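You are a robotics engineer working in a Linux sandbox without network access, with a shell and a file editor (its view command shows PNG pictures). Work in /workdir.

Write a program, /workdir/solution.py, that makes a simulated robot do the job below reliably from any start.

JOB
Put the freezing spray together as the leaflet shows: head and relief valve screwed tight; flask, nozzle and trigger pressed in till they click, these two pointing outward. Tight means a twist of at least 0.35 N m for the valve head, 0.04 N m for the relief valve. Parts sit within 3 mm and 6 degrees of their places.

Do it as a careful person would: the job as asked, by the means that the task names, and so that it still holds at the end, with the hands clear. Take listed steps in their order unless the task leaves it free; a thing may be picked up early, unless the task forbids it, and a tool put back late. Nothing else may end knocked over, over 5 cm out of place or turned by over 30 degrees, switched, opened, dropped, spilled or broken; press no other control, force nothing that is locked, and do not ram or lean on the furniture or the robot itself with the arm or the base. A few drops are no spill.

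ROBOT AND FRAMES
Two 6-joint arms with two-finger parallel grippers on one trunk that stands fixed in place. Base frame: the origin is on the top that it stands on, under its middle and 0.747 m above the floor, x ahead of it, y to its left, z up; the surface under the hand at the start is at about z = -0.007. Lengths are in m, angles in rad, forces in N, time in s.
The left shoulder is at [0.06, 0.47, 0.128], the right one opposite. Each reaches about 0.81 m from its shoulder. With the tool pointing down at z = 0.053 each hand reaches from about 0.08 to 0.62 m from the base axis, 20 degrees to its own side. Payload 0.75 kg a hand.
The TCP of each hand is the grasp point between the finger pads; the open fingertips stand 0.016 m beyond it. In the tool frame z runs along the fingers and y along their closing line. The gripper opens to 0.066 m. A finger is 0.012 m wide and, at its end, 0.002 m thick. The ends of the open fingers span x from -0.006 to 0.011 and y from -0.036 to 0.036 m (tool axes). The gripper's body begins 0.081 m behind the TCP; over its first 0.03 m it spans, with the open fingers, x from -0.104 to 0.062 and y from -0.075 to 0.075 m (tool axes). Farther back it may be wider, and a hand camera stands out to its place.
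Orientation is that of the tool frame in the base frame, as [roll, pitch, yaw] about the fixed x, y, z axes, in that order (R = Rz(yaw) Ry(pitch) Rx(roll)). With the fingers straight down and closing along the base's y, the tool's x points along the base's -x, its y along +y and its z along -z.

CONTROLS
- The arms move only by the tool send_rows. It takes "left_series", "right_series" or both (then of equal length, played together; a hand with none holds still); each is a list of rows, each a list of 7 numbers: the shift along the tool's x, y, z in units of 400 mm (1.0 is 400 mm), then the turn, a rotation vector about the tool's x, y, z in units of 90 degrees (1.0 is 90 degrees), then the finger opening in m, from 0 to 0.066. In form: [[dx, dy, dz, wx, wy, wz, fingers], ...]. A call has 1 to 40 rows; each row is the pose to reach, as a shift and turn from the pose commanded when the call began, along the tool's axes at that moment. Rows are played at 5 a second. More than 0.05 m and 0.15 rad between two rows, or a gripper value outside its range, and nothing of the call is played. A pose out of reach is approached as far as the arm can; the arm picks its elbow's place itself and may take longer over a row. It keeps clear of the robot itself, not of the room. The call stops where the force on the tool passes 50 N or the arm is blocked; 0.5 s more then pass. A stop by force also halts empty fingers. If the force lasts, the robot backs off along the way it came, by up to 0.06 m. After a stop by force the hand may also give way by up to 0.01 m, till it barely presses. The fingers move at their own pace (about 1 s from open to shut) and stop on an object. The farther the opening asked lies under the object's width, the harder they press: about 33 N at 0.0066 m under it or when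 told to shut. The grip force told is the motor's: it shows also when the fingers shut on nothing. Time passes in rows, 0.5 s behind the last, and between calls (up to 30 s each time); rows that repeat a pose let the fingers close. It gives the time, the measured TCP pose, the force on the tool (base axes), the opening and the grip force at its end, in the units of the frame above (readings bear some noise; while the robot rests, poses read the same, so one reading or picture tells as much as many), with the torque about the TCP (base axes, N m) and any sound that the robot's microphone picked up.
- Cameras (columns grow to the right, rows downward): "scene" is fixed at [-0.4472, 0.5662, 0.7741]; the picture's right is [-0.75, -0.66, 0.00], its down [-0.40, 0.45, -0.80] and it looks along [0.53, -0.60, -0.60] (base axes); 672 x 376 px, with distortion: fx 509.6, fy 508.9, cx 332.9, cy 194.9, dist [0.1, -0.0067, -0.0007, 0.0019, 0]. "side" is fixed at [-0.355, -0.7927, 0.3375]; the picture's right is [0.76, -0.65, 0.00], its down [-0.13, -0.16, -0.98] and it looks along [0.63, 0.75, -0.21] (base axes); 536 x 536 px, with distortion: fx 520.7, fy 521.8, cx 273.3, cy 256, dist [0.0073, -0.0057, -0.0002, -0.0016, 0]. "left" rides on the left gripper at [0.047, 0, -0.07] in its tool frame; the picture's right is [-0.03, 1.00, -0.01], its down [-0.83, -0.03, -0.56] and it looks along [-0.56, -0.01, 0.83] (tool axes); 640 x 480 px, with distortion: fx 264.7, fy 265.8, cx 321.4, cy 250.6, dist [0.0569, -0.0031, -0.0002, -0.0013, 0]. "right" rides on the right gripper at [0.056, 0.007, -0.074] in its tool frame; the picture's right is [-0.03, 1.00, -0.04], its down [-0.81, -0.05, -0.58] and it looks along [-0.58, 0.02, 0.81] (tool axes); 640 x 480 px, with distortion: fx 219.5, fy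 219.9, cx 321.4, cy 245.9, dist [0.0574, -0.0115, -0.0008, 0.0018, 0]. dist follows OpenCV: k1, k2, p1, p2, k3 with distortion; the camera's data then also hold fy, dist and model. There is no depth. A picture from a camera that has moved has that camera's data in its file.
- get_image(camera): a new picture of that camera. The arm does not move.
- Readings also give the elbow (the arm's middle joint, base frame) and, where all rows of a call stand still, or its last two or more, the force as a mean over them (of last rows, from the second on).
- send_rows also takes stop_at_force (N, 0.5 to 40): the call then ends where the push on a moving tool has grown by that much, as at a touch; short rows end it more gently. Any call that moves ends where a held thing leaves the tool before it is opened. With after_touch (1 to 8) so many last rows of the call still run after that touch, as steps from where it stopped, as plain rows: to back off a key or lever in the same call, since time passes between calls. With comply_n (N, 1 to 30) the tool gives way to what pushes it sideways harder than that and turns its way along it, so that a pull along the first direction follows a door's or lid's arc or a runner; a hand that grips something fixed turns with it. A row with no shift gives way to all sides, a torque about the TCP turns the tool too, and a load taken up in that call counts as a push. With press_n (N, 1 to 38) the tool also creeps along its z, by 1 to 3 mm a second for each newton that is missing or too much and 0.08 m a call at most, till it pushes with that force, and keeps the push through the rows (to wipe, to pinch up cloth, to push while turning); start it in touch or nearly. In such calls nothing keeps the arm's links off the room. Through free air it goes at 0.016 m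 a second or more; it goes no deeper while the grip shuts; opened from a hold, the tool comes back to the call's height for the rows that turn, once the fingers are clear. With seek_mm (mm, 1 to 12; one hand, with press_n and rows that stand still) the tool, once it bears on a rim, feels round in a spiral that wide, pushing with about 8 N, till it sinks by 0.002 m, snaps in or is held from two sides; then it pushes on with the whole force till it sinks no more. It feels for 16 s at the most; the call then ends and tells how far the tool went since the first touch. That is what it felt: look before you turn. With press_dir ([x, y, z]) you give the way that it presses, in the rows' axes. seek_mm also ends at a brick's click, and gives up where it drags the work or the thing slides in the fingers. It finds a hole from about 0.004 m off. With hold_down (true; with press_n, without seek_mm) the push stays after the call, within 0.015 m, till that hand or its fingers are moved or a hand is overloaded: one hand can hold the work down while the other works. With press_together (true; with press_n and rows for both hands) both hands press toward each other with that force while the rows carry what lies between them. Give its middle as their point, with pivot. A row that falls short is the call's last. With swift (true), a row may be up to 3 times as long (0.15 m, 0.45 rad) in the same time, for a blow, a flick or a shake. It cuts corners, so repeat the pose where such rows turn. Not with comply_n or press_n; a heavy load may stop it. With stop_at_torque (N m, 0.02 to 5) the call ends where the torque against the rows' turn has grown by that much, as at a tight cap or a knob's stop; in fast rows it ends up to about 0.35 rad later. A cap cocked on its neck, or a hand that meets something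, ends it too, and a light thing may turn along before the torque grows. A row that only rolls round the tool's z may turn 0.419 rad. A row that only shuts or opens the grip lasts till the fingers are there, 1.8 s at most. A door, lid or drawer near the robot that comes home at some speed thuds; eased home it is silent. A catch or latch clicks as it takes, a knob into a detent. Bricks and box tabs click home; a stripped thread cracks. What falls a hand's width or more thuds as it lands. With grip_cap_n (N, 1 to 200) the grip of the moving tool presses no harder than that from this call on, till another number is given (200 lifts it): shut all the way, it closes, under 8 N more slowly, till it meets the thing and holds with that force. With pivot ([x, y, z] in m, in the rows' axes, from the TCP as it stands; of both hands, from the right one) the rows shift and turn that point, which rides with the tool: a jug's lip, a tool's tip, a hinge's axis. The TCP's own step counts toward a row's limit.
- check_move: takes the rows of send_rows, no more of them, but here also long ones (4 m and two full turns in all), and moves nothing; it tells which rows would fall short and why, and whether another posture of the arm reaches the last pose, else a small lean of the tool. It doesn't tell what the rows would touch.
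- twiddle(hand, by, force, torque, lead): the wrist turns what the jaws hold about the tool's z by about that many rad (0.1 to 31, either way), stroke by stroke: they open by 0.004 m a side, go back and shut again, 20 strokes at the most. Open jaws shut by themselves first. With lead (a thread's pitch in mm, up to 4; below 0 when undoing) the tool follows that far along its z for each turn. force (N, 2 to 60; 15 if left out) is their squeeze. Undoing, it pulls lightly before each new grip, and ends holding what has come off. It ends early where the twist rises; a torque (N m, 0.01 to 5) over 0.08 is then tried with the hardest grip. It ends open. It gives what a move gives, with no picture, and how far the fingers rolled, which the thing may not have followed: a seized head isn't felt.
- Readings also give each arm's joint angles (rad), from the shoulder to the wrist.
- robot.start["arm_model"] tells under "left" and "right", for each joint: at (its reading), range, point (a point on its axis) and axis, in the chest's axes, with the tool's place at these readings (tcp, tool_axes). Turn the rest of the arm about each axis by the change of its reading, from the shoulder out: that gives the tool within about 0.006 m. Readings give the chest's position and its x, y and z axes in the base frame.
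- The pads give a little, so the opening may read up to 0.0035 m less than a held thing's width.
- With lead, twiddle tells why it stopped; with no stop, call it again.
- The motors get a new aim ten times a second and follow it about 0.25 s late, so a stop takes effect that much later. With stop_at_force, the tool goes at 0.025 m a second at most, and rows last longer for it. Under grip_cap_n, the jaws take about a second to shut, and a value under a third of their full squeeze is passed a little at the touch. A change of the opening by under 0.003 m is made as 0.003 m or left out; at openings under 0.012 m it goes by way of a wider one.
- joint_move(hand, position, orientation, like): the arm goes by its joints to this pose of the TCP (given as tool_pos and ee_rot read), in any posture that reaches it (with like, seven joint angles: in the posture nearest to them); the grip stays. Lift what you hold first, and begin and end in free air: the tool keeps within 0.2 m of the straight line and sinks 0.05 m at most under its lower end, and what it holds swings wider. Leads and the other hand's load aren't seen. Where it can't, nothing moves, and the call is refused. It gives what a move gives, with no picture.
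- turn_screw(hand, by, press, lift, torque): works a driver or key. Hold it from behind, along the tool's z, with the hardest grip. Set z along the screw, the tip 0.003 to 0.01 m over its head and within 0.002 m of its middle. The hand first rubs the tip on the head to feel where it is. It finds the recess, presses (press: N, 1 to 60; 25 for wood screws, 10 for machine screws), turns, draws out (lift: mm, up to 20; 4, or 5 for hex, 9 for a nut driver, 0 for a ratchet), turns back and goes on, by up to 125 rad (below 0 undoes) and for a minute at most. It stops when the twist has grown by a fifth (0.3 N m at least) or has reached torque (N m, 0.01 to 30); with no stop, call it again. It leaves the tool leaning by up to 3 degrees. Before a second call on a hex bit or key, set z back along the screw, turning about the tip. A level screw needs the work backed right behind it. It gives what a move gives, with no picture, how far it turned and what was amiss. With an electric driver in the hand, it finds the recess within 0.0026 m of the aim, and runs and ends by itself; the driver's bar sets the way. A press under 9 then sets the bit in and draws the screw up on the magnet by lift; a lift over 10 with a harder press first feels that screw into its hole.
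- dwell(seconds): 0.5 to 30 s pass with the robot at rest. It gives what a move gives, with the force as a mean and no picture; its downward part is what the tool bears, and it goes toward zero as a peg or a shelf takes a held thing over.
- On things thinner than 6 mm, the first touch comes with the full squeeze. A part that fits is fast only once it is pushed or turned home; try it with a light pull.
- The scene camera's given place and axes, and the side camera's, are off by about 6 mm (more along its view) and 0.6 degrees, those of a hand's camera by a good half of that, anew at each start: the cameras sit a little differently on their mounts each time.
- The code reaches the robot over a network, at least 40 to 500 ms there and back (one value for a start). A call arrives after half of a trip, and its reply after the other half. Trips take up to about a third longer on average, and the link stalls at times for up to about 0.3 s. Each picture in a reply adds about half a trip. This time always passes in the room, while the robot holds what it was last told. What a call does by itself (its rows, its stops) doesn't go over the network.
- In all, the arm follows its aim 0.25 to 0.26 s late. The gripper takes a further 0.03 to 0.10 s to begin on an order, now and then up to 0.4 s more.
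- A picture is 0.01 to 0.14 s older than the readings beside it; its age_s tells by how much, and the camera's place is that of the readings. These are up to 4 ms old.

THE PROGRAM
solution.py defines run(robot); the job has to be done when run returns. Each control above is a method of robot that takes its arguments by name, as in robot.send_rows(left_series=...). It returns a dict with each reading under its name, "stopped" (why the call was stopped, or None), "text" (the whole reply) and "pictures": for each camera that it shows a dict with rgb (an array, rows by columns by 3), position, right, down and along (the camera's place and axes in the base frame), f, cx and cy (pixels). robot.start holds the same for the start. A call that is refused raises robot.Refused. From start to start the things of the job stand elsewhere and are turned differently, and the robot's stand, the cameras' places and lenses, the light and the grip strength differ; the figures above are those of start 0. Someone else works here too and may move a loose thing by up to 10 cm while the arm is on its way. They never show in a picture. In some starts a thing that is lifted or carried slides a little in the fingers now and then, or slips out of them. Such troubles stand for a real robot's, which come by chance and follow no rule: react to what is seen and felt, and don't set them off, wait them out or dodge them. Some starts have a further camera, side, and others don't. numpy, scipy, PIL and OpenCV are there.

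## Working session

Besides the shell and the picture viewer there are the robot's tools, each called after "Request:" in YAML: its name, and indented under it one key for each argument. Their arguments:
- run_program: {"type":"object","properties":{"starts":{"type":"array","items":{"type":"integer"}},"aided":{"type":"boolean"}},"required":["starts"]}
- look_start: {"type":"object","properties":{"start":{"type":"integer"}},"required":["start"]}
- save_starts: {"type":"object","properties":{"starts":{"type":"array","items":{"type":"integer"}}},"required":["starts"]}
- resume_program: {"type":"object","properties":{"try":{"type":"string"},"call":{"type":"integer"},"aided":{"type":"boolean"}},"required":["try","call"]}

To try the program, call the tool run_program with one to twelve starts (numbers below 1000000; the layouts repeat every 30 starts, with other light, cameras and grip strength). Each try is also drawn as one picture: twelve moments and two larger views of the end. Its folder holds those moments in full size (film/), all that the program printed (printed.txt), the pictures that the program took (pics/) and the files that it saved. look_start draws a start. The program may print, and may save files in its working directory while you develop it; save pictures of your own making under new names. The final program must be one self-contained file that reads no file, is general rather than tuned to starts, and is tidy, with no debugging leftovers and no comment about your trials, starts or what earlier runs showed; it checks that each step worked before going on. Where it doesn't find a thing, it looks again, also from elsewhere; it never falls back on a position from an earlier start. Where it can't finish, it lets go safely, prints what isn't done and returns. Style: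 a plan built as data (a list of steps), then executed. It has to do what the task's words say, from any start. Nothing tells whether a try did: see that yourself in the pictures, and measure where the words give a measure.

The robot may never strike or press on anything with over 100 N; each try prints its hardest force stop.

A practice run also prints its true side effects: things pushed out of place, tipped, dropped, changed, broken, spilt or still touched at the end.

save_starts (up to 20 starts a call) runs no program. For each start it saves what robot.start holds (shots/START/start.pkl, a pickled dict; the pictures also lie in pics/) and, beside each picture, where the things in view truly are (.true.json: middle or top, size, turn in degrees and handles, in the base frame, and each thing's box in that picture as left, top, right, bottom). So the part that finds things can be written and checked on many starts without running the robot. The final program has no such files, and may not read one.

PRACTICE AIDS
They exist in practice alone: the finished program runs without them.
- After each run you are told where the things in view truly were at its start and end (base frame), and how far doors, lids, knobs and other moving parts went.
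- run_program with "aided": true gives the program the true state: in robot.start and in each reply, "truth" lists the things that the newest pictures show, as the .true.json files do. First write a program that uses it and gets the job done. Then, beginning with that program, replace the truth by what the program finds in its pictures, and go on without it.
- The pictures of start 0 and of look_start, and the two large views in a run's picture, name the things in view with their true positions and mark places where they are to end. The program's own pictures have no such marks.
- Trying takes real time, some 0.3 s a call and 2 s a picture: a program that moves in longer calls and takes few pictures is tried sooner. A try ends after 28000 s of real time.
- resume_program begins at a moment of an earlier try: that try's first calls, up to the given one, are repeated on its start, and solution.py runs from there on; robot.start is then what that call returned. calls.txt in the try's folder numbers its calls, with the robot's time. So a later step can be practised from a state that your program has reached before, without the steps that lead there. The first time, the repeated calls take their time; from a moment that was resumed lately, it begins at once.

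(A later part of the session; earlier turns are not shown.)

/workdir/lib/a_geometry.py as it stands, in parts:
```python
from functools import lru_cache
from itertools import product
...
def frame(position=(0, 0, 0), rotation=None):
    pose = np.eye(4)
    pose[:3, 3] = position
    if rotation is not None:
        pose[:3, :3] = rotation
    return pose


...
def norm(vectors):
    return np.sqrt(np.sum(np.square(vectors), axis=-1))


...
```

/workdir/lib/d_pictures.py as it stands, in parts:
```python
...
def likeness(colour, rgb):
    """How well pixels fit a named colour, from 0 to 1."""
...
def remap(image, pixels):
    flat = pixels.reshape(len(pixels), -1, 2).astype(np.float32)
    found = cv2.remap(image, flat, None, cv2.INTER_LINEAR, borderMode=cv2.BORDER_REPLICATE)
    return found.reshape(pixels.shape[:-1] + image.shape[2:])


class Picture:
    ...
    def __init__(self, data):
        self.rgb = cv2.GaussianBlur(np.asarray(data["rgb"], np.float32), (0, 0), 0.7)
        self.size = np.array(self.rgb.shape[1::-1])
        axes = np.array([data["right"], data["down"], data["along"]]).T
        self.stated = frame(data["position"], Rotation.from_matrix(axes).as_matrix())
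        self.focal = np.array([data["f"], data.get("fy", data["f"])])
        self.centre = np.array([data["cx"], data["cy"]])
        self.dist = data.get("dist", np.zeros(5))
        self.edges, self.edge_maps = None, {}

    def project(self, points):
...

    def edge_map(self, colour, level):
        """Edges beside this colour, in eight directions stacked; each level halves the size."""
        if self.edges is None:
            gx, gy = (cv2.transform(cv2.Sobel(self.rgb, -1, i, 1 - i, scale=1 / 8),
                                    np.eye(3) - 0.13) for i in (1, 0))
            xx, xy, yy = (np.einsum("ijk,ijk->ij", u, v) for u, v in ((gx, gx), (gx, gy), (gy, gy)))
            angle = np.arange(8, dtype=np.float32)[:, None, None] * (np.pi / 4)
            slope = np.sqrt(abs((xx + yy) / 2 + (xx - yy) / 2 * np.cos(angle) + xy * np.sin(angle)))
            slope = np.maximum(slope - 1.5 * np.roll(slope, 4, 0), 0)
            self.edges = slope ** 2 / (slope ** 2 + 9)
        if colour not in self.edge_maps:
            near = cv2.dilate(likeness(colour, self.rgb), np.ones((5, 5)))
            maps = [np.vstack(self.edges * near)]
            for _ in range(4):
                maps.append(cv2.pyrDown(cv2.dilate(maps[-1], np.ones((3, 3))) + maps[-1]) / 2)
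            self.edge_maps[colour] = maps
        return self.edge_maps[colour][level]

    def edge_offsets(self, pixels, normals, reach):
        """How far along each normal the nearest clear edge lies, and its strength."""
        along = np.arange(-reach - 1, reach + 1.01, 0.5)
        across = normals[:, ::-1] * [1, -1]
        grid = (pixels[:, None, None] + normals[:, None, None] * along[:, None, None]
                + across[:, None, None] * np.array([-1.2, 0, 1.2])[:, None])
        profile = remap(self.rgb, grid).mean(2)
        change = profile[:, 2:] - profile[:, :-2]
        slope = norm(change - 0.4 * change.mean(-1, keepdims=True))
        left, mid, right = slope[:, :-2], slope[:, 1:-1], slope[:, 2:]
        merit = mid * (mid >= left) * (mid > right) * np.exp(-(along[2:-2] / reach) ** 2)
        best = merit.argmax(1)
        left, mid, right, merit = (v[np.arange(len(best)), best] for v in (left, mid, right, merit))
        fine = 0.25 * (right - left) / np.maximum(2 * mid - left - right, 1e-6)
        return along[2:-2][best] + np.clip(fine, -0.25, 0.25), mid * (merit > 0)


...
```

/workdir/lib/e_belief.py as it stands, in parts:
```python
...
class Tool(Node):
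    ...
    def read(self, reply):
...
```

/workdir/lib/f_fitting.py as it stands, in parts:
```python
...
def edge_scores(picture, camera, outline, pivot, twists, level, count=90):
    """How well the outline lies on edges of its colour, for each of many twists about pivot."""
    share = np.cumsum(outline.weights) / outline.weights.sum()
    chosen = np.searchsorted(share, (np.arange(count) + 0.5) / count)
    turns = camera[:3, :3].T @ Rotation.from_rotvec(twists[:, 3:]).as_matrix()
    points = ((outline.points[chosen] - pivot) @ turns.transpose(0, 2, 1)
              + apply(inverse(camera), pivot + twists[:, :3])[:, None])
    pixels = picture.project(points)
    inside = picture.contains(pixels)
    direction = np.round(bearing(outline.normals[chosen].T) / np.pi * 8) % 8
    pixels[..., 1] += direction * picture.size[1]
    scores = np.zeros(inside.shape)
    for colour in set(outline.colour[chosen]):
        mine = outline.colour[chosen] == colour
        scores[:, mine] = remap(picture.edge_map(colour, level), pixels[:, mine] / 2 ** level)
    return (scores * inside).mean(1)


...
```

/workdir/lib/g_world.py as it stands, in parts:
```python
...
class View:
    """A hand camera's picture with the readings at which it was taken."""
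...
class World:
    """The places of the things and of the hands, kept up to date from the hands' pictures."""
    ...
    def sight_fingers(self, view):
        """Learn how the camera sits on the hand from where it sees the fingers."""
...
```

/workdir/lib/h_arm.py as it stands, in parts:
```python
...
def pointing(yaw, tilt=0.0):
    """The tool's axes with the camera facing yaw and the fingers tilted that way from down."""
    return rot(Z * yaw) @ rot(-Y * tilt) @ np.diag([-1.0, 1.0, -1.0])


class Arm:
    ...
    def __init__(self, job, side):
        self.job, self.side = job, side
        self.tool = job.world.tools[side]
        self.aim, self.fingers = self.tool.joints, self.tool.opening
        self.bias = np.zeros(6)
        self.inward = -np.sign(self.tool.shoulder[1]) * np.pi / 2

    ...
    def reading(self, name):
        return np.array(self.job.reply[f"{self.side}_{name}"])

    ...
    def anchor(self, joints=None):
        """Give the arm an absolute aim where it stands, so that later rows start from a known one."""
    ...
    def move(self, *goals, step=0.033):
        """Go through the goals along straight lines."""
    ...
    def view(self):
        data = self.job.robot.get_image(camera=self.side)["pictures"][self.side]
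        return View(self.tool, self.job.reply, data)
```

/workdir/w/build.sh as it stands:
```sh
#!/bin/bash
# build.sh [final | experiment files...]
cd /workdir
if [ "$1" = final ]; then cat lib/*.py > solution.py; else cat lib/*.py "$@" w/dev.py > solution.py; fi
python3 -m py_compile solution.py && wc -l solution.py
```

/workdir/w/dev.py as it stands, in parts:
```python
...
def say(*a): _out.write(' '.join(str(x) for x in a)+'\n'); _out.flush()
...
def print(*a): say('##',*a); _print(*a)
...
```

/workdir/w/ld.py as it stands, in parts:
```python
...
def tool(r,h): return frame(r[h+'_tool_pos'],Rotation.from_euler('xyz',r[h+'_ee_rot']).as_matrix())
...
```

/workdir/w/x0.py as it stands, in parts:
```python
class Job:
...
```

View /workdir/start0/pics/000_scene.png

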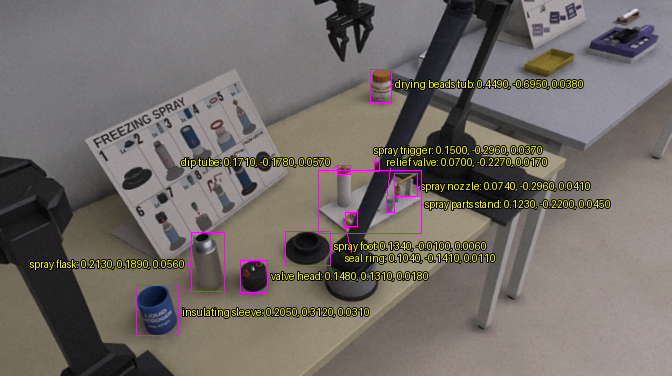

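View /workdir/w/lay.png

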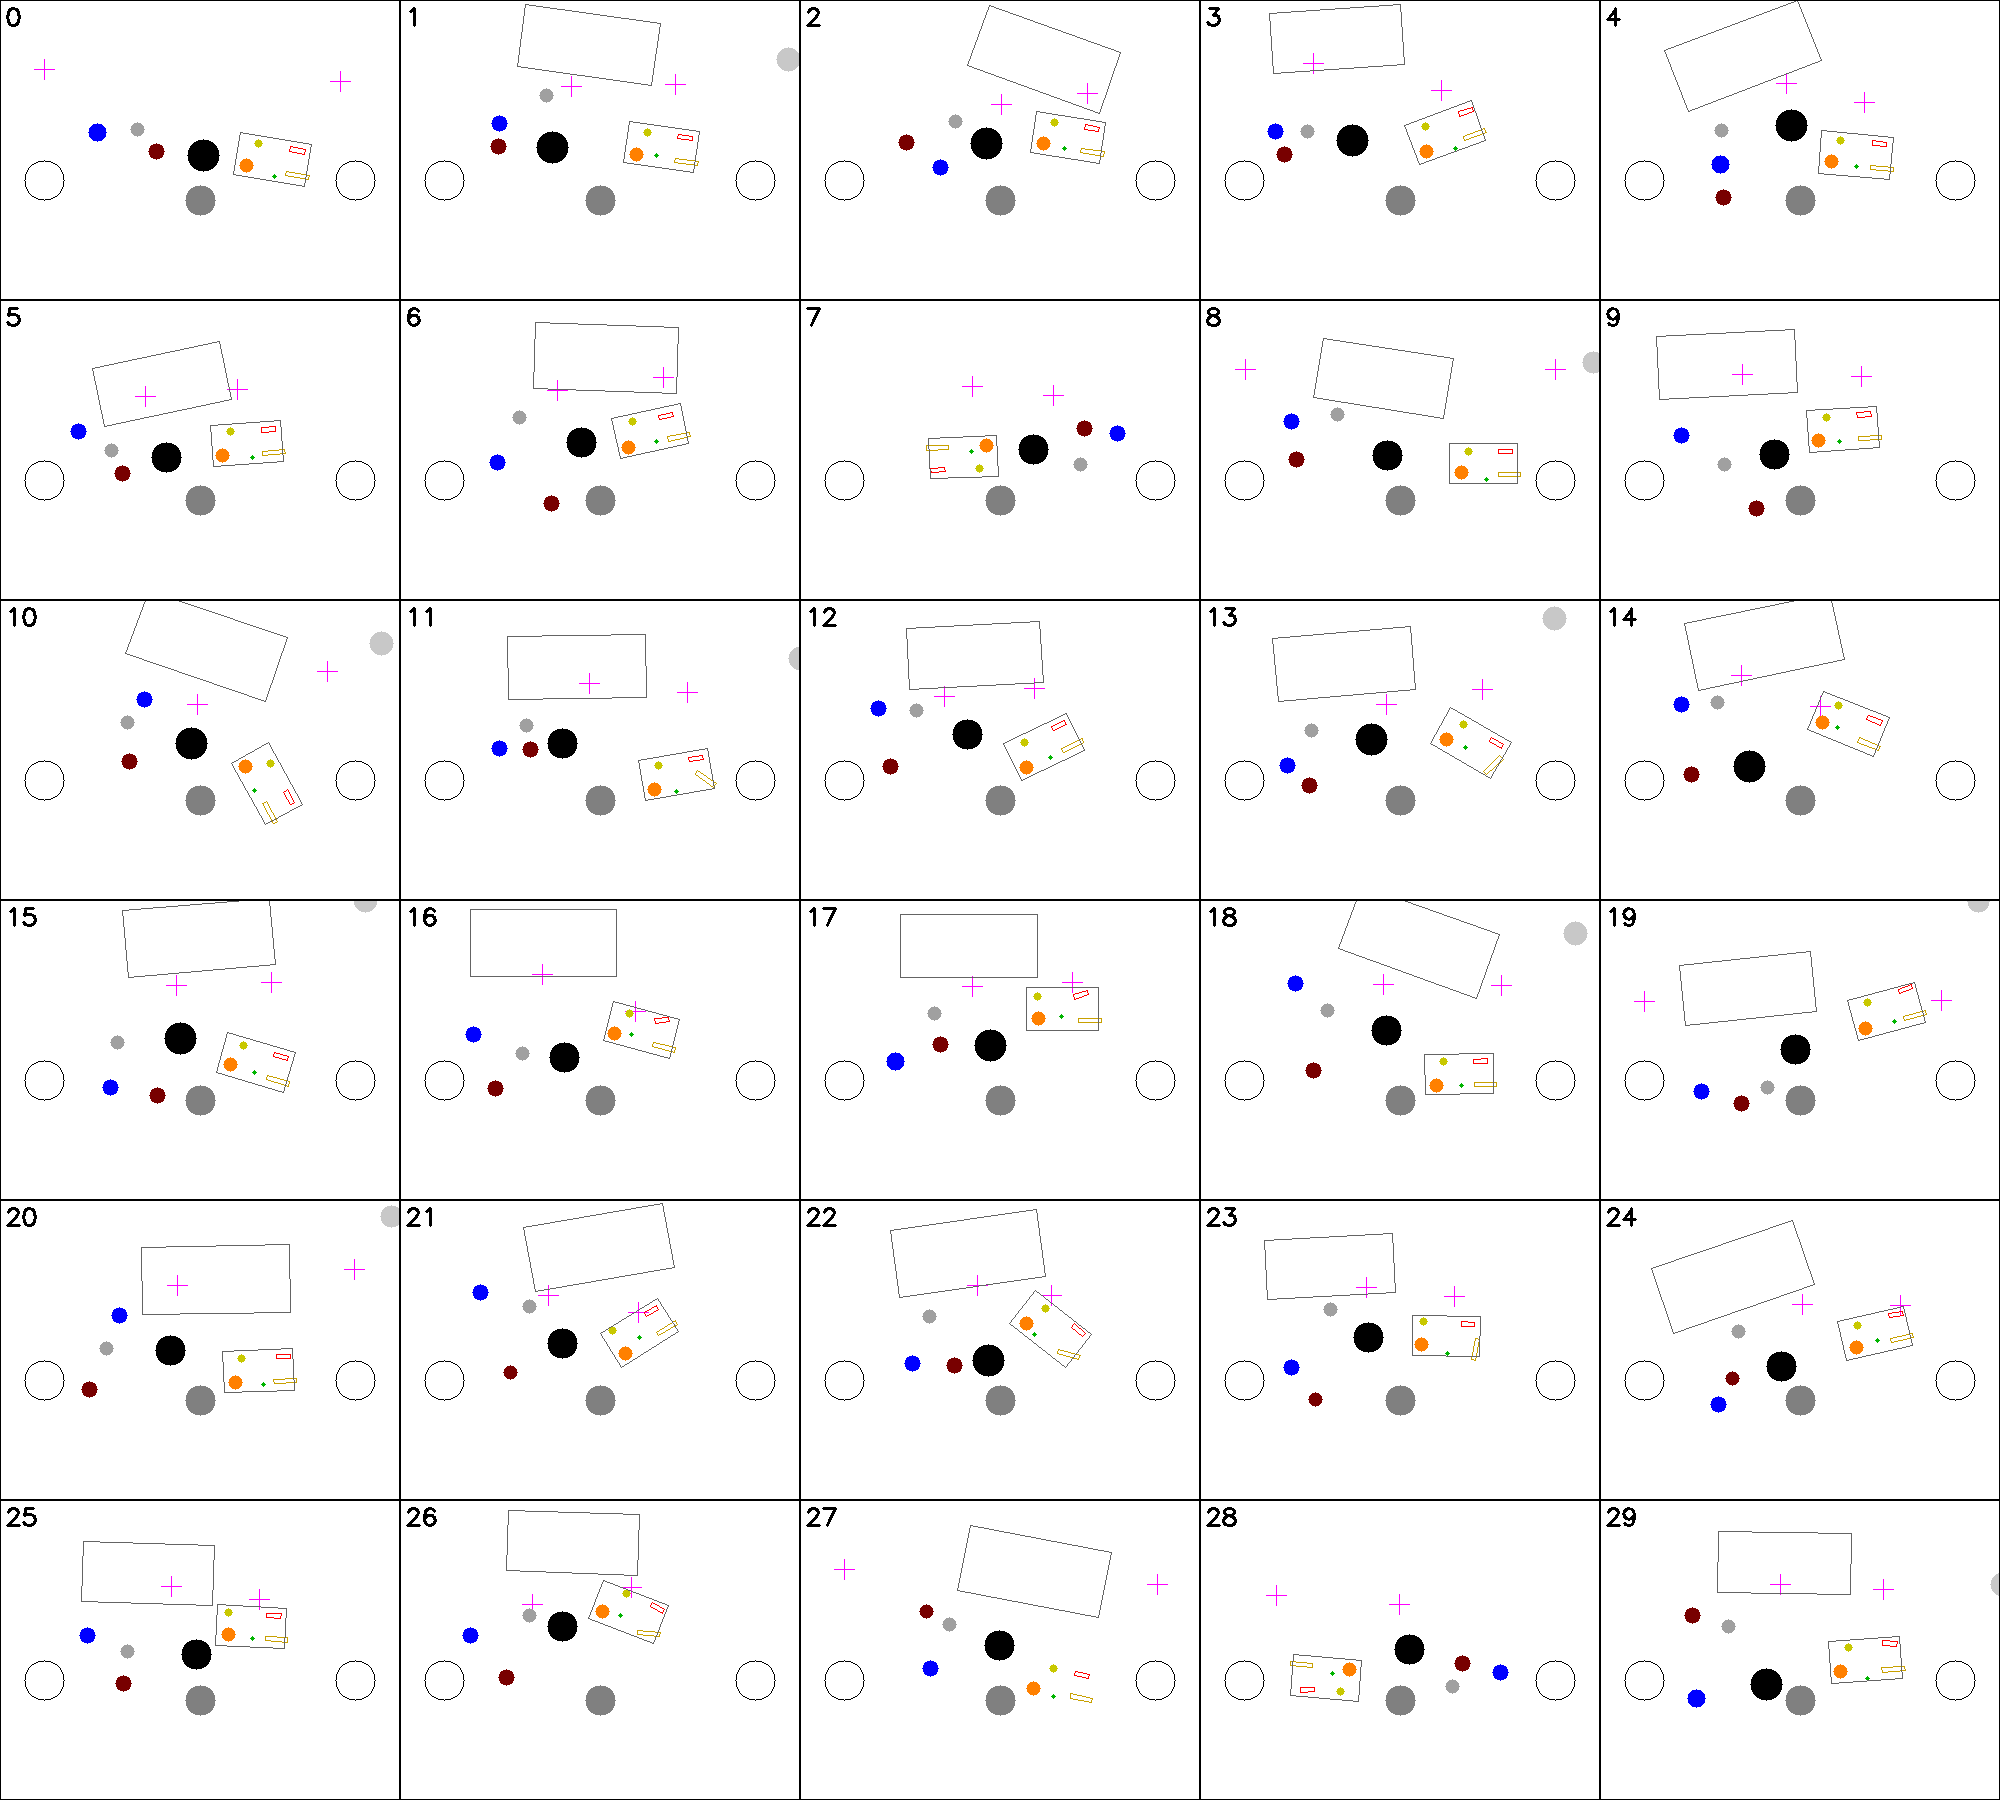

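```bash
cd /workdir && ls runs/013_start0/pics | grep png | head -20; cat w/mont.py; python3 w/mont.py w/a.png 4 0.75 $(ls runs/013_start0/pics/*.png | grep -E "left|right" | sed -n 3,10p)
```

```text
000_left.png
000_right.png
000_scene.png
000_side.png
007_scene.png
009_left.png
011_left.png
014_left.png
016_left.png
020_right.png
022_right.png
025_right.png
027_right.png
033_left.png
038_left.png
050_left.png
053_left.png
056_left.png
058_left.png
070_left.png
import sys,cv2,numpy as np,os
# usage: mont.py out cols scale files...
out,cols,sc=sys.argv[1],int(sys.argv[2]),float(sys.argv[3]); fs=sys.argv[4:]
W,H=int(640*sc),int(480*sc); T=[]
for f in fs:
    im=cv2.imread(f); s=min(W/im.shape[1],H/im.shape[0]); im=cv2.resize(im,None,fx=s,fy=s,interpolation=cv2.INTER_AREA if s<1 else cv2.INTER_CUBIC)
    t=np.zeros((H,W,3),np.uint8); t[:min(H,im.shape[0]),:min(W,im.shape[1])]=im[:H,:W]; cv2.putText(t,os.path.basename(f)[:-4],(5,18),0,.55,(0,255,255),1); T.append(t)
while len(T)%cols: T.append(np.zeros((H,W,3),np.uint8))
cv2.imwrite(out,np.vstack([np.hstack(T[i:i+cols]) for i in range(0,len(T),cols)]))
```

View /workdir/w/a.png

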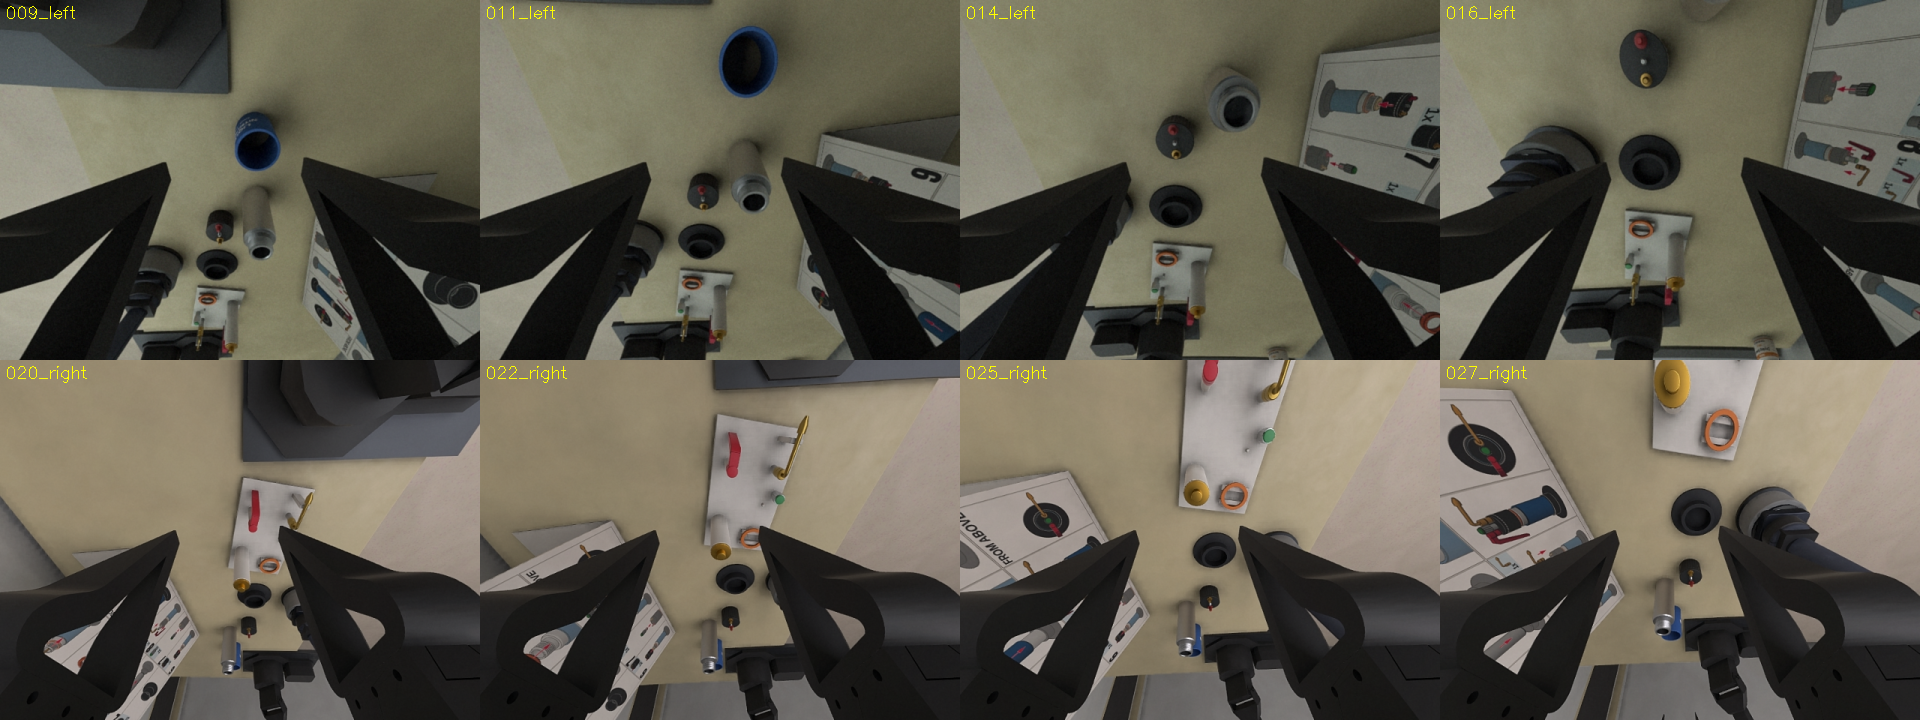

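```bash
cd /workdir && cat > w/x1.py <<'E'
def run(robot):
    j=Job(robot)
    for h,sg in(('left',1),('right',-1)):
        a=j.arms[h]; a.anchor(); P=a.pose; a.move(frame([.22,np.clip(P[1,3],-.4,.4),.24],P[:3,:3]),frame([.18,.36*sg,.22],pointing(a.inward)))
    robot.get_image(camera='scene')
    for h,sg in(('left',1),('right',-1)):
        a=j.arms[h]
        for x,y,z in [(.18,y,.22) for y in(.38,.28,.18,.08)]+[(.28,.16,.29),(.28,.34,.29),(.08,.28,.22)]:
            try: a.move(frame([x,y*sg,z],pointing(a.inward))); a.view()
            except Setback as e: print(e,x,y,z)
        for y in(.06,.0,-.03,-.045,-.03,0,.06):
            try: a.move(frame([.14,y*sg,.2],pointing(a.inward))); say('reach',y,a.tool.joints*100,a.reading('ft_force'))
            except Setback as e: print(str(e)[:40],y)
        a.move(frame([.19,.36*sg,.22],pointing(a.inward)))
E
w/build.sh w/x0.py w/x1.py
```

```text
1062 solution.py
```

Request:
run_program:
  starts: [120,121,122,123,124,125,126,127,128,129]
  aided: true

```text
start 120: the program ran to its end; ended at 67 s after 49 calls; force stops 0; side effects: none; picture: runs/030_start120/film.png
truly, at the start (base frame, m): spray foot middle [0.134, -0.01, 0.006], turned -97.0 degrees; insulating sleeve middle [0.205, 0.312, 0.031], turned -121.0 degrees; seal ring middle [0.104, -0.141, 0.011]; dip tube middle [0.171, -0.178, 0.057], turned -103.0 degrees; spray flask middle [0.213, 0.189, 0.056], turned -133.0 degrees; valve head middle [0.148, 0.131, 0.018], turned -88.0 degrees; relief valve middle [0.07, -0.227, 0.017], turned -145.0 degrees; spray nozzle middle [0.074, -0.296, 0.041], turned -100.0 degrees; spray trigger middle [0.15, -0.296, 0.037], turned 80.0 degrees; leaflet middle [0.443, 0.026, 0.123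], turned -84.0 degrees; drying beads tub middle [0.449, -0.695, 0.038], turned -134.0 degrees; spray parts stand middle [0.123, -0.22, 0.045], turned -100.0 degrees
truly, at the end (base frame, m): spray foot middle [0.134, -0.01, 0.006], turned -97.0 degrees; insulating sleeve middle [0.205, 0.312, 0.031], turned -121.0 degrees; seal ring middle [0.104, -0.141, 0.011]; dip tube middle [0.171, -0.178, 0.057], turned -103.0 degrees; spray flask middle [0.213, 0.189, 0.056], turned -133.0 degrees; valve head middle [0.148, 0.131, 0.018], turned -88.0 degrees; relief valve middle [0.07, -0.227, 0.017], turned -145.0 degrees; spray nozzle middle [0.074, -0.296, 0.041], turned -100.0 degrees; spray trigger middle [0.15, -0.296, 0.037], turned 80.0 degrees; spray parts stand middle [0.123, -0.22, 0.045], turned -100.0 degrees; leaflet middle [0.443, 0.026, 0.123], turned -84.0 degrees
50 calls, 57 s, cpu 1 s

start 121: the program ran to its end; ended at 68 s after 49 calls; force stops 0; side effects: none; picture: runs/030_start121/film.png
truly, at the start (base frame, m): spray foot middle [0.159, 0.143, 0.011], turned -103.0 degrees; insulating sleeve middle [0.232, 0.305, 0.034], turned -83.0 degrees; seal ring middle [0.138, -0.112, 0.015]; dip tube middle [0.205, -0.143, 0.061], turned 33.0 degrees; spray flask middle [0.318, 0.161, 0.06], turned -113.0 degrees; valve head middle [0.161, 0.309, 0.022], turned -108.0 degrees; relief valve middle [0.134, -0.172, 0.021], turned 35.0 degrees; spray nozzle middle [0.115, -0.262, 0.045], turned -98.0 degrees; spray trigger middle [0.189, -0.259, 0.041], turned 82.0 degrees; leaflet middle [0.47, 0.034, 0.128], turned -98.0 degrees; spray parts stand middle [0.16, -0.186, 0.048], turned -98.0 degrees; drying beads tub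 middle [0.427, -0.572, 0.035], turned -159.0 degrees
truly, at the end (base frame, m): spray foot middle [0.159, 0.143, 0.011], turned -103.0 degrees; insulating sleeve middle [0.232, 0.305, 0.034], turned -83.0 degrees; seal ring middle [0.138, -0.112, 0.015]; dip tube middle [0.205, -0.143, 0.061], turned 33.0 degrees; spray flask middle [0.318, 0.161, 0.06], turned -113.0 degrees; valve head middle [0.161, 0.309, 0.022], turned -108.0 degrees; relief valve middle [0.134, -0.172, 0.021], turned 35.0 degrees; spray nozzle middle [0.115, -0.262, 0.045], turned -98.0 degrees; spray trigger middle [0.189, -0.259, 0.041], turned 82.0 degrees; spray parts stand middle [0.16, -0.186, 0.048], turned -98.0 degrees; drying beads tub middle [0.427, -0.572, 0.035], turned -159.0 degrees; leaflet middle [0.47, 0.034, 0.128], turned -98.0 degrees
50 calls, 59 s, cpu 1 s

start 122: the program ran to its end; ended at 69 s after 49 calls; force stops 0; side effects: none; picture: runs/030_start122/film.png
truly, at the start (base frame, m): spray foot middle [0.172, 0.042, 0.012], turned -106.0 degrees; insulating sleeve middle [0.098, 0.181, 0.036], turned -145.0 degrees; seal ring middle [0.171, -0.132, 0.017]; dip tube middle [0.235, -0.164, 0.062], turned 33.0 degrees; spray flask middle [0.238, 0.136, 0.061], turned -132.0 degrees; valve head middle [0.175, 0.282, 0.023], turned -117.0 degrees; relief valve middle [0.157, -0.196, 0.022], turned -41.0 degrees; spray nozzle middle [0.144, -0.28, 0.046], turned -99.0 degrees; spray trigger middle [0.217, -0.279, 0.042], turned 81.0 degrees; leaflet middle [0.427, -0.134, 0.133], turned -110.0 degrees; spray parts stand middle [0.19, -0.206, 0.05], turned -99.0 degrees
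truly, at the end (base frame, m): spray foot middle [0.172, 0.042, 0.012], turned -106.0 degrees; insulating sleeve middle [0.098, 0.181, 0.036], turned -145.0 degrees; seal ring middle [0.171, -0.132, 0.017]; dip tube middle [0.235, -0.164, 0.062], turned 33.0 degrees; spray flask middle [0.238, 0.136, 0.061], turned -132.0 degrees; valve head middle [0.175, 0.282, 0.023], turned -117.0 degrees; relief valve middle [0.157, -0.196, 0.022], turned -41.0 degrees; spray nozzle middle [0.144, -0.28, 0.046], turned -99.0 degrees; spray trigger middle [0.217, -0.279, 0.042], turned 81.0 degrees; spray parts stand middle [0.19, -0.206, 0.05], turned -99.0 degrees; leaflet middle [0.427, -0.134, 0.133], turned -110.0 degrees; drying beads tub middle [0.342, -0.698, 0.046], turned -124.0 degrees
50 calls, 59 s, cpu 1 s

start 123: the program ran to its end; ended at 65 s after 49 calls; force stops 0; side effects: none; picture: runs/030_start123/film.png
truly, at the start (base frame, m): spray foot middle [0.181, 0.143, 0.006], turned -61.0 degrees; insulating sleeve middle [0.208, 0.376, 0.03], turned -88.0 degrees; seal ring middle [0.148, -0.081, 0.01]; dip tube middle [0.224, -0.078, 0.056], turned 124.0 degrees; spray flask middle [0.209, 0.279, 0.055], turned -106.0 degrees; valve head middle [0.138, 0.35, 0.017], turned -45.0 degrees; relief valve middle [0.155, -0.168, 0.016], turned 20.0 degrees; spray nozzle middle [0.199, -0.226, 0.04], turned -70.0 degrees; spray trigger middle [0.267, -0.2, 0.036], turned 108.0 degrees; leaflet middle [0.487, 0.191, 0.118], turned -86.0 degrees; spray parts stand middle [0.204, -0.137, 0.044], turned -70.0 degrees
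truly, at the end (base frame, m): spray foot middle [0.181, 0.143, 0.006], turned -61.0 degrees; insulating sleeve middle [0.208, 0.376, 0.03], turned -88.0 degrees; seal ring middle [0.148, -0.081, 0.01]; dip tube middle [0.224, -0.078, 0.056], turned 124.0 degrees; spray flask middle [0.209, 0.279, 0.055], turned -106.0 degrees; valve head middle [0.138, 0.35, 0.017], turned -45.0 degrees; relief valve middle [0.155, -0.168, 0.016], turned 20.0 degrees; spray nozzle middle [0.199, -0.226, 0.04], turned -70.0 degrees; spray trigger middle [0.267, -0.2, 0.036], turned 108.0 degrees; spray parts stand middle [0.204, -0.137, 0.044], turned -70.0 degrees; leaflet middle [0.487, 0.191, 0.118], turned -86.0 degrees; drying beads tub middle [0.551, -0.532, 0.037], turned -61.0 degrees
50 calls, 53 s, cpu 1 s

start 124: the program ran to its end; ended at 67 s after 49 calls; force stops 0; side effects: none; picture: runs/030_start124/film.png
truly, at the start (base frame, m): spray foot middle [0.226, 0.025, 0.01], turned -100.0 degrees; insulating sleeve middle [0.107, 0.241, 0.034], turned -89.0 degrees; seal ring middle [0.116, -0.095, 0.014]; dip tube middle [0.18, -0.123, 0.06], turned 17.0 degrees; spray flask middle [0.211, 0.238, 0.059], turned -123.0 degrees; valve head middle [0.009, 0.232, 0.021], turned -103.0 degrees; relief valve middle [0.103, -0.172, 0.02], turned 97.0 degrees; spray nozzle middle [0.095, -0.248, 0.044], turned -95.0 degrees; spray trigger middle [0.17, -0.241, 0.04], turned 85.0 degrees; leaflet middle [0.437, 0.173, 0.133], turned -69.0 degrees; spray parts stand middle [0.136, -0.169, 0.048], turned -95.0 degrees; drying beads tub middle [0.605, -0.536, 0.041], turned -76.0 degrees
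truly, at the end (base frame, m): spray foot middle [0.226, 0.025, 0.01], turned -100.0 degrees; insulating sleeve middle [0.107, 0.241, 0.034], turned -89.0 degrees; seal ring middle [0.116, -0.095, 0.014]; dip tube middle [0.18, -0.123, 0.06], turned 17.0 degrees; spray flask middle [0.211, 0.238, 0.059], turned -123.0 degrees; valve head middle [0.009, 0.232, 0.021], turned -103.0 degrees; relief valve middle [0.103, -0.172, 0.02], turned 97.0 degrees; spray nozzle middle [0.095, -0.248, 0.044], turned -95.0 degrees; spray trigger middle [0.17, -0.241, 0.04], turned 85.0 degrees; spray parts stand middle [0.136, -0.169, 0.048], turned -95.0 degrees; leaflet middle [0.437, 0.173, 0.133], turned -69.0 degrees
50 calls, 55 s, cpu 1 s

start 125: the program ran to its end; ended at 2 s after 2 calls; force stops 0; side effects: none; picture: runs/030_start125/film.png
truly, at the start (base frame, m): spray foot middle [0.128, 0.101, 0.006], turned -51.0 degrees; insulating sleeve middle [0.207, 0.369, 0.029], turned -46.0 degrees; seal ring middle [0.136, -0.069, 0.01]; dip tube middle [0.207, -0.092, 0.055], turned -55.0 degrees; spray flask middle [0.149, 0.267, 0.054], turned -93.0 degrees; valve head middle [0.079, 0.235, 0.017], turned -81.0 degrees; relief valve middle [0.128, -0.16, 0.016], turned 56.0 degrees; spray nozzle middle [0.144, -0.224, 0.04], turned -86.0 degrees; spray trigger middle [0.215, -0.207, 0.035], turned 94.0 degrees; leaflet middle [0.352, 0.115, 0.117], turned -78.0 degrees; spray parts stand middle [0.172, -0.142, 0.043], turned -86.0 degrees
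truly, at the end (base frame, m): spray foot middle [0.128, 0.101, 0.006], turned -51.0 degrees; insulating sleeve middle [0.207, 0.369, 0.029], turned -46.0 degrees; seal ring middle [0.136, -0.069, 0.01]; dip tube middle [0.207, -0.092, 0.055], turned -55.0 degrees; spray flask middle [0.149, 0.267, 0.054], turned -93.0 degrees; valve head middle [0.079, 0.235, 0.017], turned -81.0 degrees; relief valve middle [0.128, -0.16, 0.016], turned 56.0 degrees; spray nozzle middle [0.144, -0.224, 0.04], turned -86.0 degrees; spray trigger middle [0.215, -0.207, 0.035], turned 94.0 degrees; leaflet middle [0.352, 0.115, 0.117], turned -78.0 degrees; spray parts stand middle [0.172, -0.142, 0.043], turned -86.0 degrees
CRASH 8, in call
           ~~~~~~~~~~~~^^
Refused: 0.0661 is not a number from 0 to 0.066

2 calls, 1 s, cpu 0 s

start 126: the program ran to its end; ended at 1 s after 2 calls; force stops 0; side effects: none; picture: runs/030_start126/film.png
truly, at the start (base frame, m): spray foot middle [0.174, 0.056, 0.005], turned -72.0 degrees; insulating sleeve middle [0.115, 0.31, 0.029], turned -75.0 degrees; seal ring middle [0.16, -0.087, 0.01]; dip tube middle [0.237, -0.098, 0.055], turned -101.0 degrees; spray flask middle [0.251, 0.245, 0.054], turned -90.0 degrees; valve head middle [-0.011, 0.148, 0.016], turned -59.0 degrees; relief valve middle [0.176, -0.172, 0.015], turned 176.0 degrees; spray nozzle middle [0.192, -0.239, 0.039], turned -78.0 degrees; spray trigger middle [0.254, -0.199, 0.035], turned 102.0 degrees; leaflet middle [0.43, -0.018, 0.129], turned -92.0 degrees; spray parts stand middle [0.209, -0.153, 0.043], turned -78.0 degrees
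truly, at the end (base frame, m): spray foot middle [0.174, 0.056, 0.005], turned -72.0 degrees; insulating sleeve middle [0.115, 0.31, 0.029], turned -75.0 degrees; seal ring middle [0.16, -0.087, 0.01]; dip tube middle [0.237, -0.098, 0.055], turned -101.0 degrees; spray flask middle [0.251, 0.245, 0.054], turned -90.0 degrees; valve head middle [-0.011, 0.148, 0.016], turned -59.0 degrees; relief valve middle [0.176, -0.172, 0.015], turned 176.0 degrees; spray nozzle middle [0.192, -0.239, 0.039], turned -78.0 degrees; spray trigger middle [0.254, -0.199, 0.035], turned 102.0 degrees; leaflet middle [0.43, -0.018, 0.129], turned -92.0 degrees; spray parts stand middle [0.209, -0.153, 0.043], turned -78.0 degrees
CRASH 8, in call
           ~~~~~~~~~~~~^^
Refused: 0.0661 is not a number from 0 to 0.066

2 calls, 1 s, cpu 0 s

start 127: the program ran to its end; ended at 65 s after 49 calls; force stops 0; side effects: none; picture: runs/030_start127/film.png
truly, at the start (base frame, m): spray foot middle [0.154, -0.103, 0.009], turned 90.0 degrees; insulating sleeve middle [0.202, -0.357, 0.032], turned 133.0 degrees; seal ring middle [0.165, 0.04, 0.013]; dip tube middle [0.094, 0.063, 0.057], turned 171.0 degrees; spray flask middle [0.108, -0.245, 0.056], turned 113.0 degrees; valve head middle [0.216, -0.256, 0.019], turned 126.0 degrees; relief valve middle [0.146, 0.087, 0.019], turned -108.0 degrees; spray nozzle middle [0.159, 0.19, 0.042], turned 92.0 degrees; spray trigger middle [0.091, 0.188, 0.036], turned -86.0 degrees; spray parts stand middle [0.13, 0.111, 0.045], turned 92.0 degrees
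truly, at the end (base frame, m): spray foot middle [0.154, -0.103, 0.009], turned 90.0 degrees; insulating sleeve middle [0.202, -0.357, 0.032], turned 133.0 degrees; seal ring middle [0.165, 0.04, 0.013]; dip tube middle [0.094, 0.063, 0.057], turned 171.0 degrees; spray flask middle [0.108, -0.245, 0.056], turned 113.0 degrees; valve head middle [0.216, -0.256, 0.019], turned 126.0 degrees; relief valve middle [0.146, 0.087, 0.019], turned -108.0 degrees; spray nozzle middle [0.159, 0.19, 0.042], turned 92.0 degrees; spray trigger middle [0.091, 0.188, 0.036], turned -86.0 degrees; spray parts stand middle [0.13, 0.111, 0.045], turned 92.0 degrees
50 calls, 56 s, cpu 1 s

start 128: the program ran to its end; ended at 69 s after 49 calls; force stops 0; side effects: none; picture: runs/030_start128/film.png
truly, at the start (base frame, m): spray foot middle [0.134, 0.039, 0.009], turned -80.0 degrees; insulating sleeve middle [0.239, 0.329, 0.032], turned -133.0 degrees; seal ring middle [0.083, -0.186, 0.013]; dip tube middle [0.147, -0.207, 0.057], turned -64.0 degrees; spray flask middle [0.26, 0.19, 0.056], turned -143.0 degrees; valve head middle [0.122, 0.314, 0.02], turned -95.0 degrees; relief valve middle [0.062, -0.263, 0.019], turned 10.0 degrees; spray nozzle middle [0.077, -0.332, 0.042], turned -90.0 degrees; spray trigger middle [0.147, -0.32, 0.038], turned 90.0 degrees; drying beads tub middle [0.417, -0.586, 0.041], turned -56.0 degrees; spray parts stand middle [0.11, -0.254, 0.045], turned -90.0 degrees; leaflet middle [0.369, 0.05, 0.123], turned -99.0 degrees
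truly, at the end (base frame, m): spray foot middle [0.134, 0.039, 0.009], turned -80.0 degrees; insulating sleeve middle [0.239, 0.329, 0.032], turned -133.0 degrees; seal ring middle [0.083, -0.186, 0.013]; dip tube middle [0.147, -0.207, 0.057], turned -64.0 degrees; spray flask middle [0.26, 0.19, 0.056], turned -143.0 degrees; valve head middle [0.122, 0.314, 0.02], turned -95.0 degrees; relief valve middle [0.062, -0.263, 0.019], turned 10.0 degrees; spray nozzle middle [0.077, -0.332, 0.042], turned -90.0 degrees; spray trigger middle [0.147, -0.32, 0.038], turned 90.0 degrees; spray parts stand middle [0.11, -0.254, 0.045], turned -90.0 degrees; drying beads tub middle [0.417, -0.586, 0.041], turned -56.0 degrees; leaflet middle [0.369, 0.05, 0.123], turned -99.0 degrees
50 calls, 55 s, cpu 1 s

start 129: the program ran to its end; ended at 76 s after 49 calls; force stops 0; side effects: none; picture: runs/030_start129/film.png
truly, at the start (base frame, m): spray foot middle [0.137, 0.076, 0.008], turned -57.0 degrees; insulating sleeve middle [0.196, 0.359, 0.031], turned -69.0 degrees; seal ring middle [0.181, -0.056, 0.012]; dip tube middle [0.25, -0.079, 0.057], turned 10.0 degrees; spray flask middle [0.107, 0.229, 0.056], turned -95.0 degrees; valve head middle [-0.027, 0.133, 0.019], turned -54.0 degrees; relief valve middle [0.178, -0.119, 0.018], turned -55.0 degrees; spray nozzle middle [0.188, -0.212, 0.041], turned -86.0 degrees; spray trigger middle [0.259, -0.194, 0.037], turned 94.0 degrees; leaflet middle [0.41, 0.222, 0.127], turned -87.0 degrees; spray parts stand middle [0.215, -0.13, 0.045], turned -86.0 degrees
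truly, at the end (base frame, m): spray foot middle [0.137, 0.076, 0.008], turned -57.0 degrees; insulating sleeve middle [0.196, 0.359, 0.031], turned -69.0 degrees; seal ring middle [0.181, -0.056, 0.012]; dip tube middle [0.25, -0.079, 0.057], turned 10.0 degrees; spray flask middle [0.107, 0.229, 0.056], turned -95.0 degrees; valve head middle [-0.027, 0.133, 0.019], turned -54.0 degrees; relief valve middle [0.178, -0.119, 0.018], turned -55.0 degrees; spray nozzle middle [0.188, -0.212, 0.041], turned -86.0 degrees; spray trigger middle [0.259, -0.194, 0.037], turned 94.0 degrees; leaflet middle [0.41, 0.222, 0.127], turned -87.0 degrees; spray parts stand middle [0.215, -0.13, 0.045], turned -86.0 degrees
50 calls, 61 s, cpu 1 s
```

```bash
cd /workdir; sed -i 's/self.aim, self.fingers = self.tool.joints, self.tool.opening/self.aim, self.fingers = self.tool.joints, 0.066/' lib/h_arm.py; for s in 120 127; do grep reach runs/030_start$s/log.txt; done; python3 - <<'E'
import pickle,glob,numpy as np
rows=[]
for f in glob.glob('/workdir/runs/030*/log.pkl'):
    L=pickle.load(open(f,'rb'))
    for r in L:
        if 'time' in r:
            for h in('left','right'):
                p=np.array(r[h+'_tool_pos']); rr=np.hypot(p[0]-.06,abs(p[1]-(.47 if h=='left' else -.47))); d=np.hypot(rr,p[2]+.2-.128)
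                rows.append((d,np.linalg.norm(r[h+'_ft_force'])))
rows=np.array(rows)
for lo in np.arange(.3,.62,.02):
    m=(rows[:,0]>=lo)&(rows[:,0]<lo+.02)
    if m.any(): print(round(lo,2),m.sum(),rows[m,1].mean().round(1),rows[m,1].max().round(1))
E
```

```text
reach 0.06 [138.2  19.9 140.1  -0.2 154.3 -19. ] [-1.2  5.6  0. ]
reach 0.0 [140.5  41.9 107.2  -0.2 164.9 -16.6] [-2.7 22.4 -9.7]
reach -0.03 [141.5  55.5  84.8  -0.2 173.5 -15.7] [ -4.   27.1 -10.6]
reach -0.045 [142.1  64.9  68.1  -0.2 181.2 -15.2] [ -4.7  30.9 -12.6]
reach -0.03 [141.7  57.1  83.1   0.  174.7 -15.5] [  3.6 -32.    8.9]
reach 0 [140.5  42.1 108.    0.  164.4 -16.6] [  2.6 -24.1   7.2]
reach 0.06 [138.1  19.7 140.8   0.  153.6 -19. ] [  3.3 -20.2   5.8]
reach 0.06 [138.1  19.9 140.3   0.  154.1 -19.5] [ -3.4 -15.2  -7.2]
reach 0.0 [140.5  42.1 107.3   0.  164.8 -17.1] [ -2.4 -20.6  -7.8]
reach -0.03 [141.2  56.4  83.8   0.  173.7 -16.2] [ -3.5 -25.   -9.8]
reach -0.045 [141.7  65.8  67.2   0.  181.2 -15.7] [ -3.6 -28.2 -11.6]
reach -0.03 [141.2  56.7  84.1   0.  173.8 -16.1] [ 4.5 30.3  7.8]
reach 0 [140.3  42.9 106.6   0.  164.8 -16.9] [ 2.7 25.7  7.6]
reach 0.06 [137.7  20.9 139.3   0.2 154.1 -19.5] [ 2.6 19.4  5.8]
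reach 0.06 [137.9  19.7 140.8  -0.2 154.1 -19.4] [-3.1 14.2 -5.6]
reach 0.0 [140.1  41.7 107.9  -0.2 164.8 -17.1] [-2.1 22.7 -8.3]
reach -0.03 [141.   55.9  84.8  -0.2 173.5 -16.2] [ -3.3  28.4 -11.1]
reach -0.045 [141.5  64.8  69.1  -0.2 180.1 -15.9] [ -4.1  31.4 -13.5]
reach -0.03 [141.   56.9  84.1   0.3 173.8 -16.1] [  4.6 -32.7   9.6]
reach 0 [140.1  42.6 107.7   0.  164.6 -17.1] [  2.9 -26.8   8.1]
reach 0.06 [137.9  20.1 141.2   0.  153.2 -19.4] [  3.1 -20.1   6.1]
reach 0.06 [138.1  20.1 140.7   0.  153.4 -19.2] [ -3.7 -14.9  -6.7]
reach 0.0 [140.   42.4 106.8   0.  165.1 -17.3] [ -2.7 -21.1  -8.6]
reach -0.03 [141.   56.9  82.9   0.2 174.4 -16.4] [ -3.  -24.   -9.2]
reach -0.045 [141.5  65.6  67.5   0.2 181.  -15.7] [ -3.7 -27.3 -10.5]
reach -0.03 [141.   56.9  83.1   0.  174.5 -16.4] [ 4.7 28.4  7.9]
reach 0 [140.1  42.9 106.1   0.  165.3 -17.3] [ 1.9 22.7  7.1]
reach 0.06 [137.9  20.2 140.   -0.2 154.1 -19.5] [ 1.8 17.6  5.7]
0.32 304 11.4 13.8
0.34 16 6.9 8.6
0.36 16 11.6 13.9
0.42 22 10.8 16.1
0.44 24 10.6 16.2
0.48 47 14.1 22.6
0.5 21 14.4 22.0
0.52 22 14.1 20.7
0.54 36 22.4 28.5
0.56 40 26.7 35.3
0.58 20 27.9 36.2
```

```bash
cd /workdir && python3 - <<'E'
import re
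p='lib/d_pictures.py'; s=open(p).read()
old=s[s.index('    def edge_map(self'):s.index('    def edge_offsets')]
new='''    @cached_property
    def edges(self):
        """How clear an edge each pixel lies on, for each of eight directions."""
        gx, gy = (cv2.transform(cv2.Sobel(self.rgb, -1, i, 1 - i, scale=1 / 8), np.eye(3) - 0.13)
                  for i in (1, 0))
        xx, xy, yy = (np.einsum("ijk,ijk->ij", u, v) for u, v in ((gx, gx), (gx, gy), (gy, gy)))
        angle = np.arange(8, dtype=np.float32)[:, None, None] * (np.pi / 4)
        slope = np.sqrt(abs((xx + yy) / 2 + (xx - yy) / 2 * np.cos(angle) + xy * np.sin(angle)))
        slope = np.maximum(slope - 1.5 * np.roll(slope, 4, 0), 0)
        return (255 * slope ** 2 / (slope ** 2 + 9)).astype(np.uint8)

    @lru_cache(maxsize=8)
    def edge_maps(self, colour):
        """The edges beside this colour with their directions stacked, in ever halved sizes."""
        near = cv2.dilate(likeness(colour, self.rgb), np.ones((5, 5)))
        maps = [np.vstack(self.edges * near).astype(np.uint8)]
        for _ in range(4):
            maps.append(cv2.pyrDown(cv2.dilate(maps[-1], np.ones((3, 3))) // 2 + maps[-1] // 2))
        return maps

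'''
s=s.replace(old,new).replace("        self.edges, self.edge_maps = None, {}\n","")
open(p,'w').write(s)
p='lib/f_fitting.py'; s=open(p).read()
s=s.replace("remap(picture.edge_map(colour, level), pixels[:, mine] / 2 ** level)","remap(picture.edge_maps(colour)[level], pixels[:, mine] / 2 ** level)").replace("return (scores * inside).mean(1)","return (scores * inside).mean(1) / 255")
open(p,'w').write(s)
p='lib/a_geometry.py'; s=open(p).read()
s=s.replace("from functools import lru_cache","from functools import cached_property, lru_cache")
open(p,'w').write(s)
E
cat >> w/ld.py <<'E'
def load(d):
    """log with pictures, truth, scale"""
    L=pickle.load(open(d+'/log.pkl','rb')); T={}
    for i,r in enumerate(L):
        for t in r.get('truth',[]): T.setdefault(t['name'],t)
        for c,p in r.get('pictures',{}).items():
            if p['rgb'] is None: p['file']=f'{d}/pics/{i:03d}_{c}.png'
    return L,T,(T['spray parts stand']['size'][0]/.22 if T else None)
def pic(p): return p if p['rgb'] is not None else {**p,'rgb':cv2.imread(p['file'])[...,::-1]}
def views_of(w,L,first=1,last=None):
    out=[]; rep=L[0]
    for i,r in enumerate(L[:last]):
        if 'time' in r: rep=r; continue
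        for h,c in r['pictures'].items():
            if h in w.tools and i>=first: v=View(w.tools[h],rep,pic(c)); v.n=i; out.append(v)
    return out
def world_of(L):
    w=World(dict(L[0],pictures={c:pic(p) for c,p in L[0]['pictures'].items()}))
    for h in w.tools: w.sight_fingers(View(w.tools[h],L[0],pic(L[0]['pictures'][h])))
    return w
E
ls runs/030_start129/pics | grep png | tr '\n' ' '; python3 w/mont.py w/a.png 5 0.6 $(ls runs/030_start129/pics/*.png | grep -E "left|right" | sed -n 3,16p)
```

```text
000_left.png 000_right.png 000_scene.png 000_side.png 007_scene.png 009_left.png 011_left.png 014_left.png 016_left.png 019_left.png 021_left.png 024_left.png 036_right.png 039_right.png 041_right.png 043_right.png 046_right.png 048_right.png 051_right.png 
```

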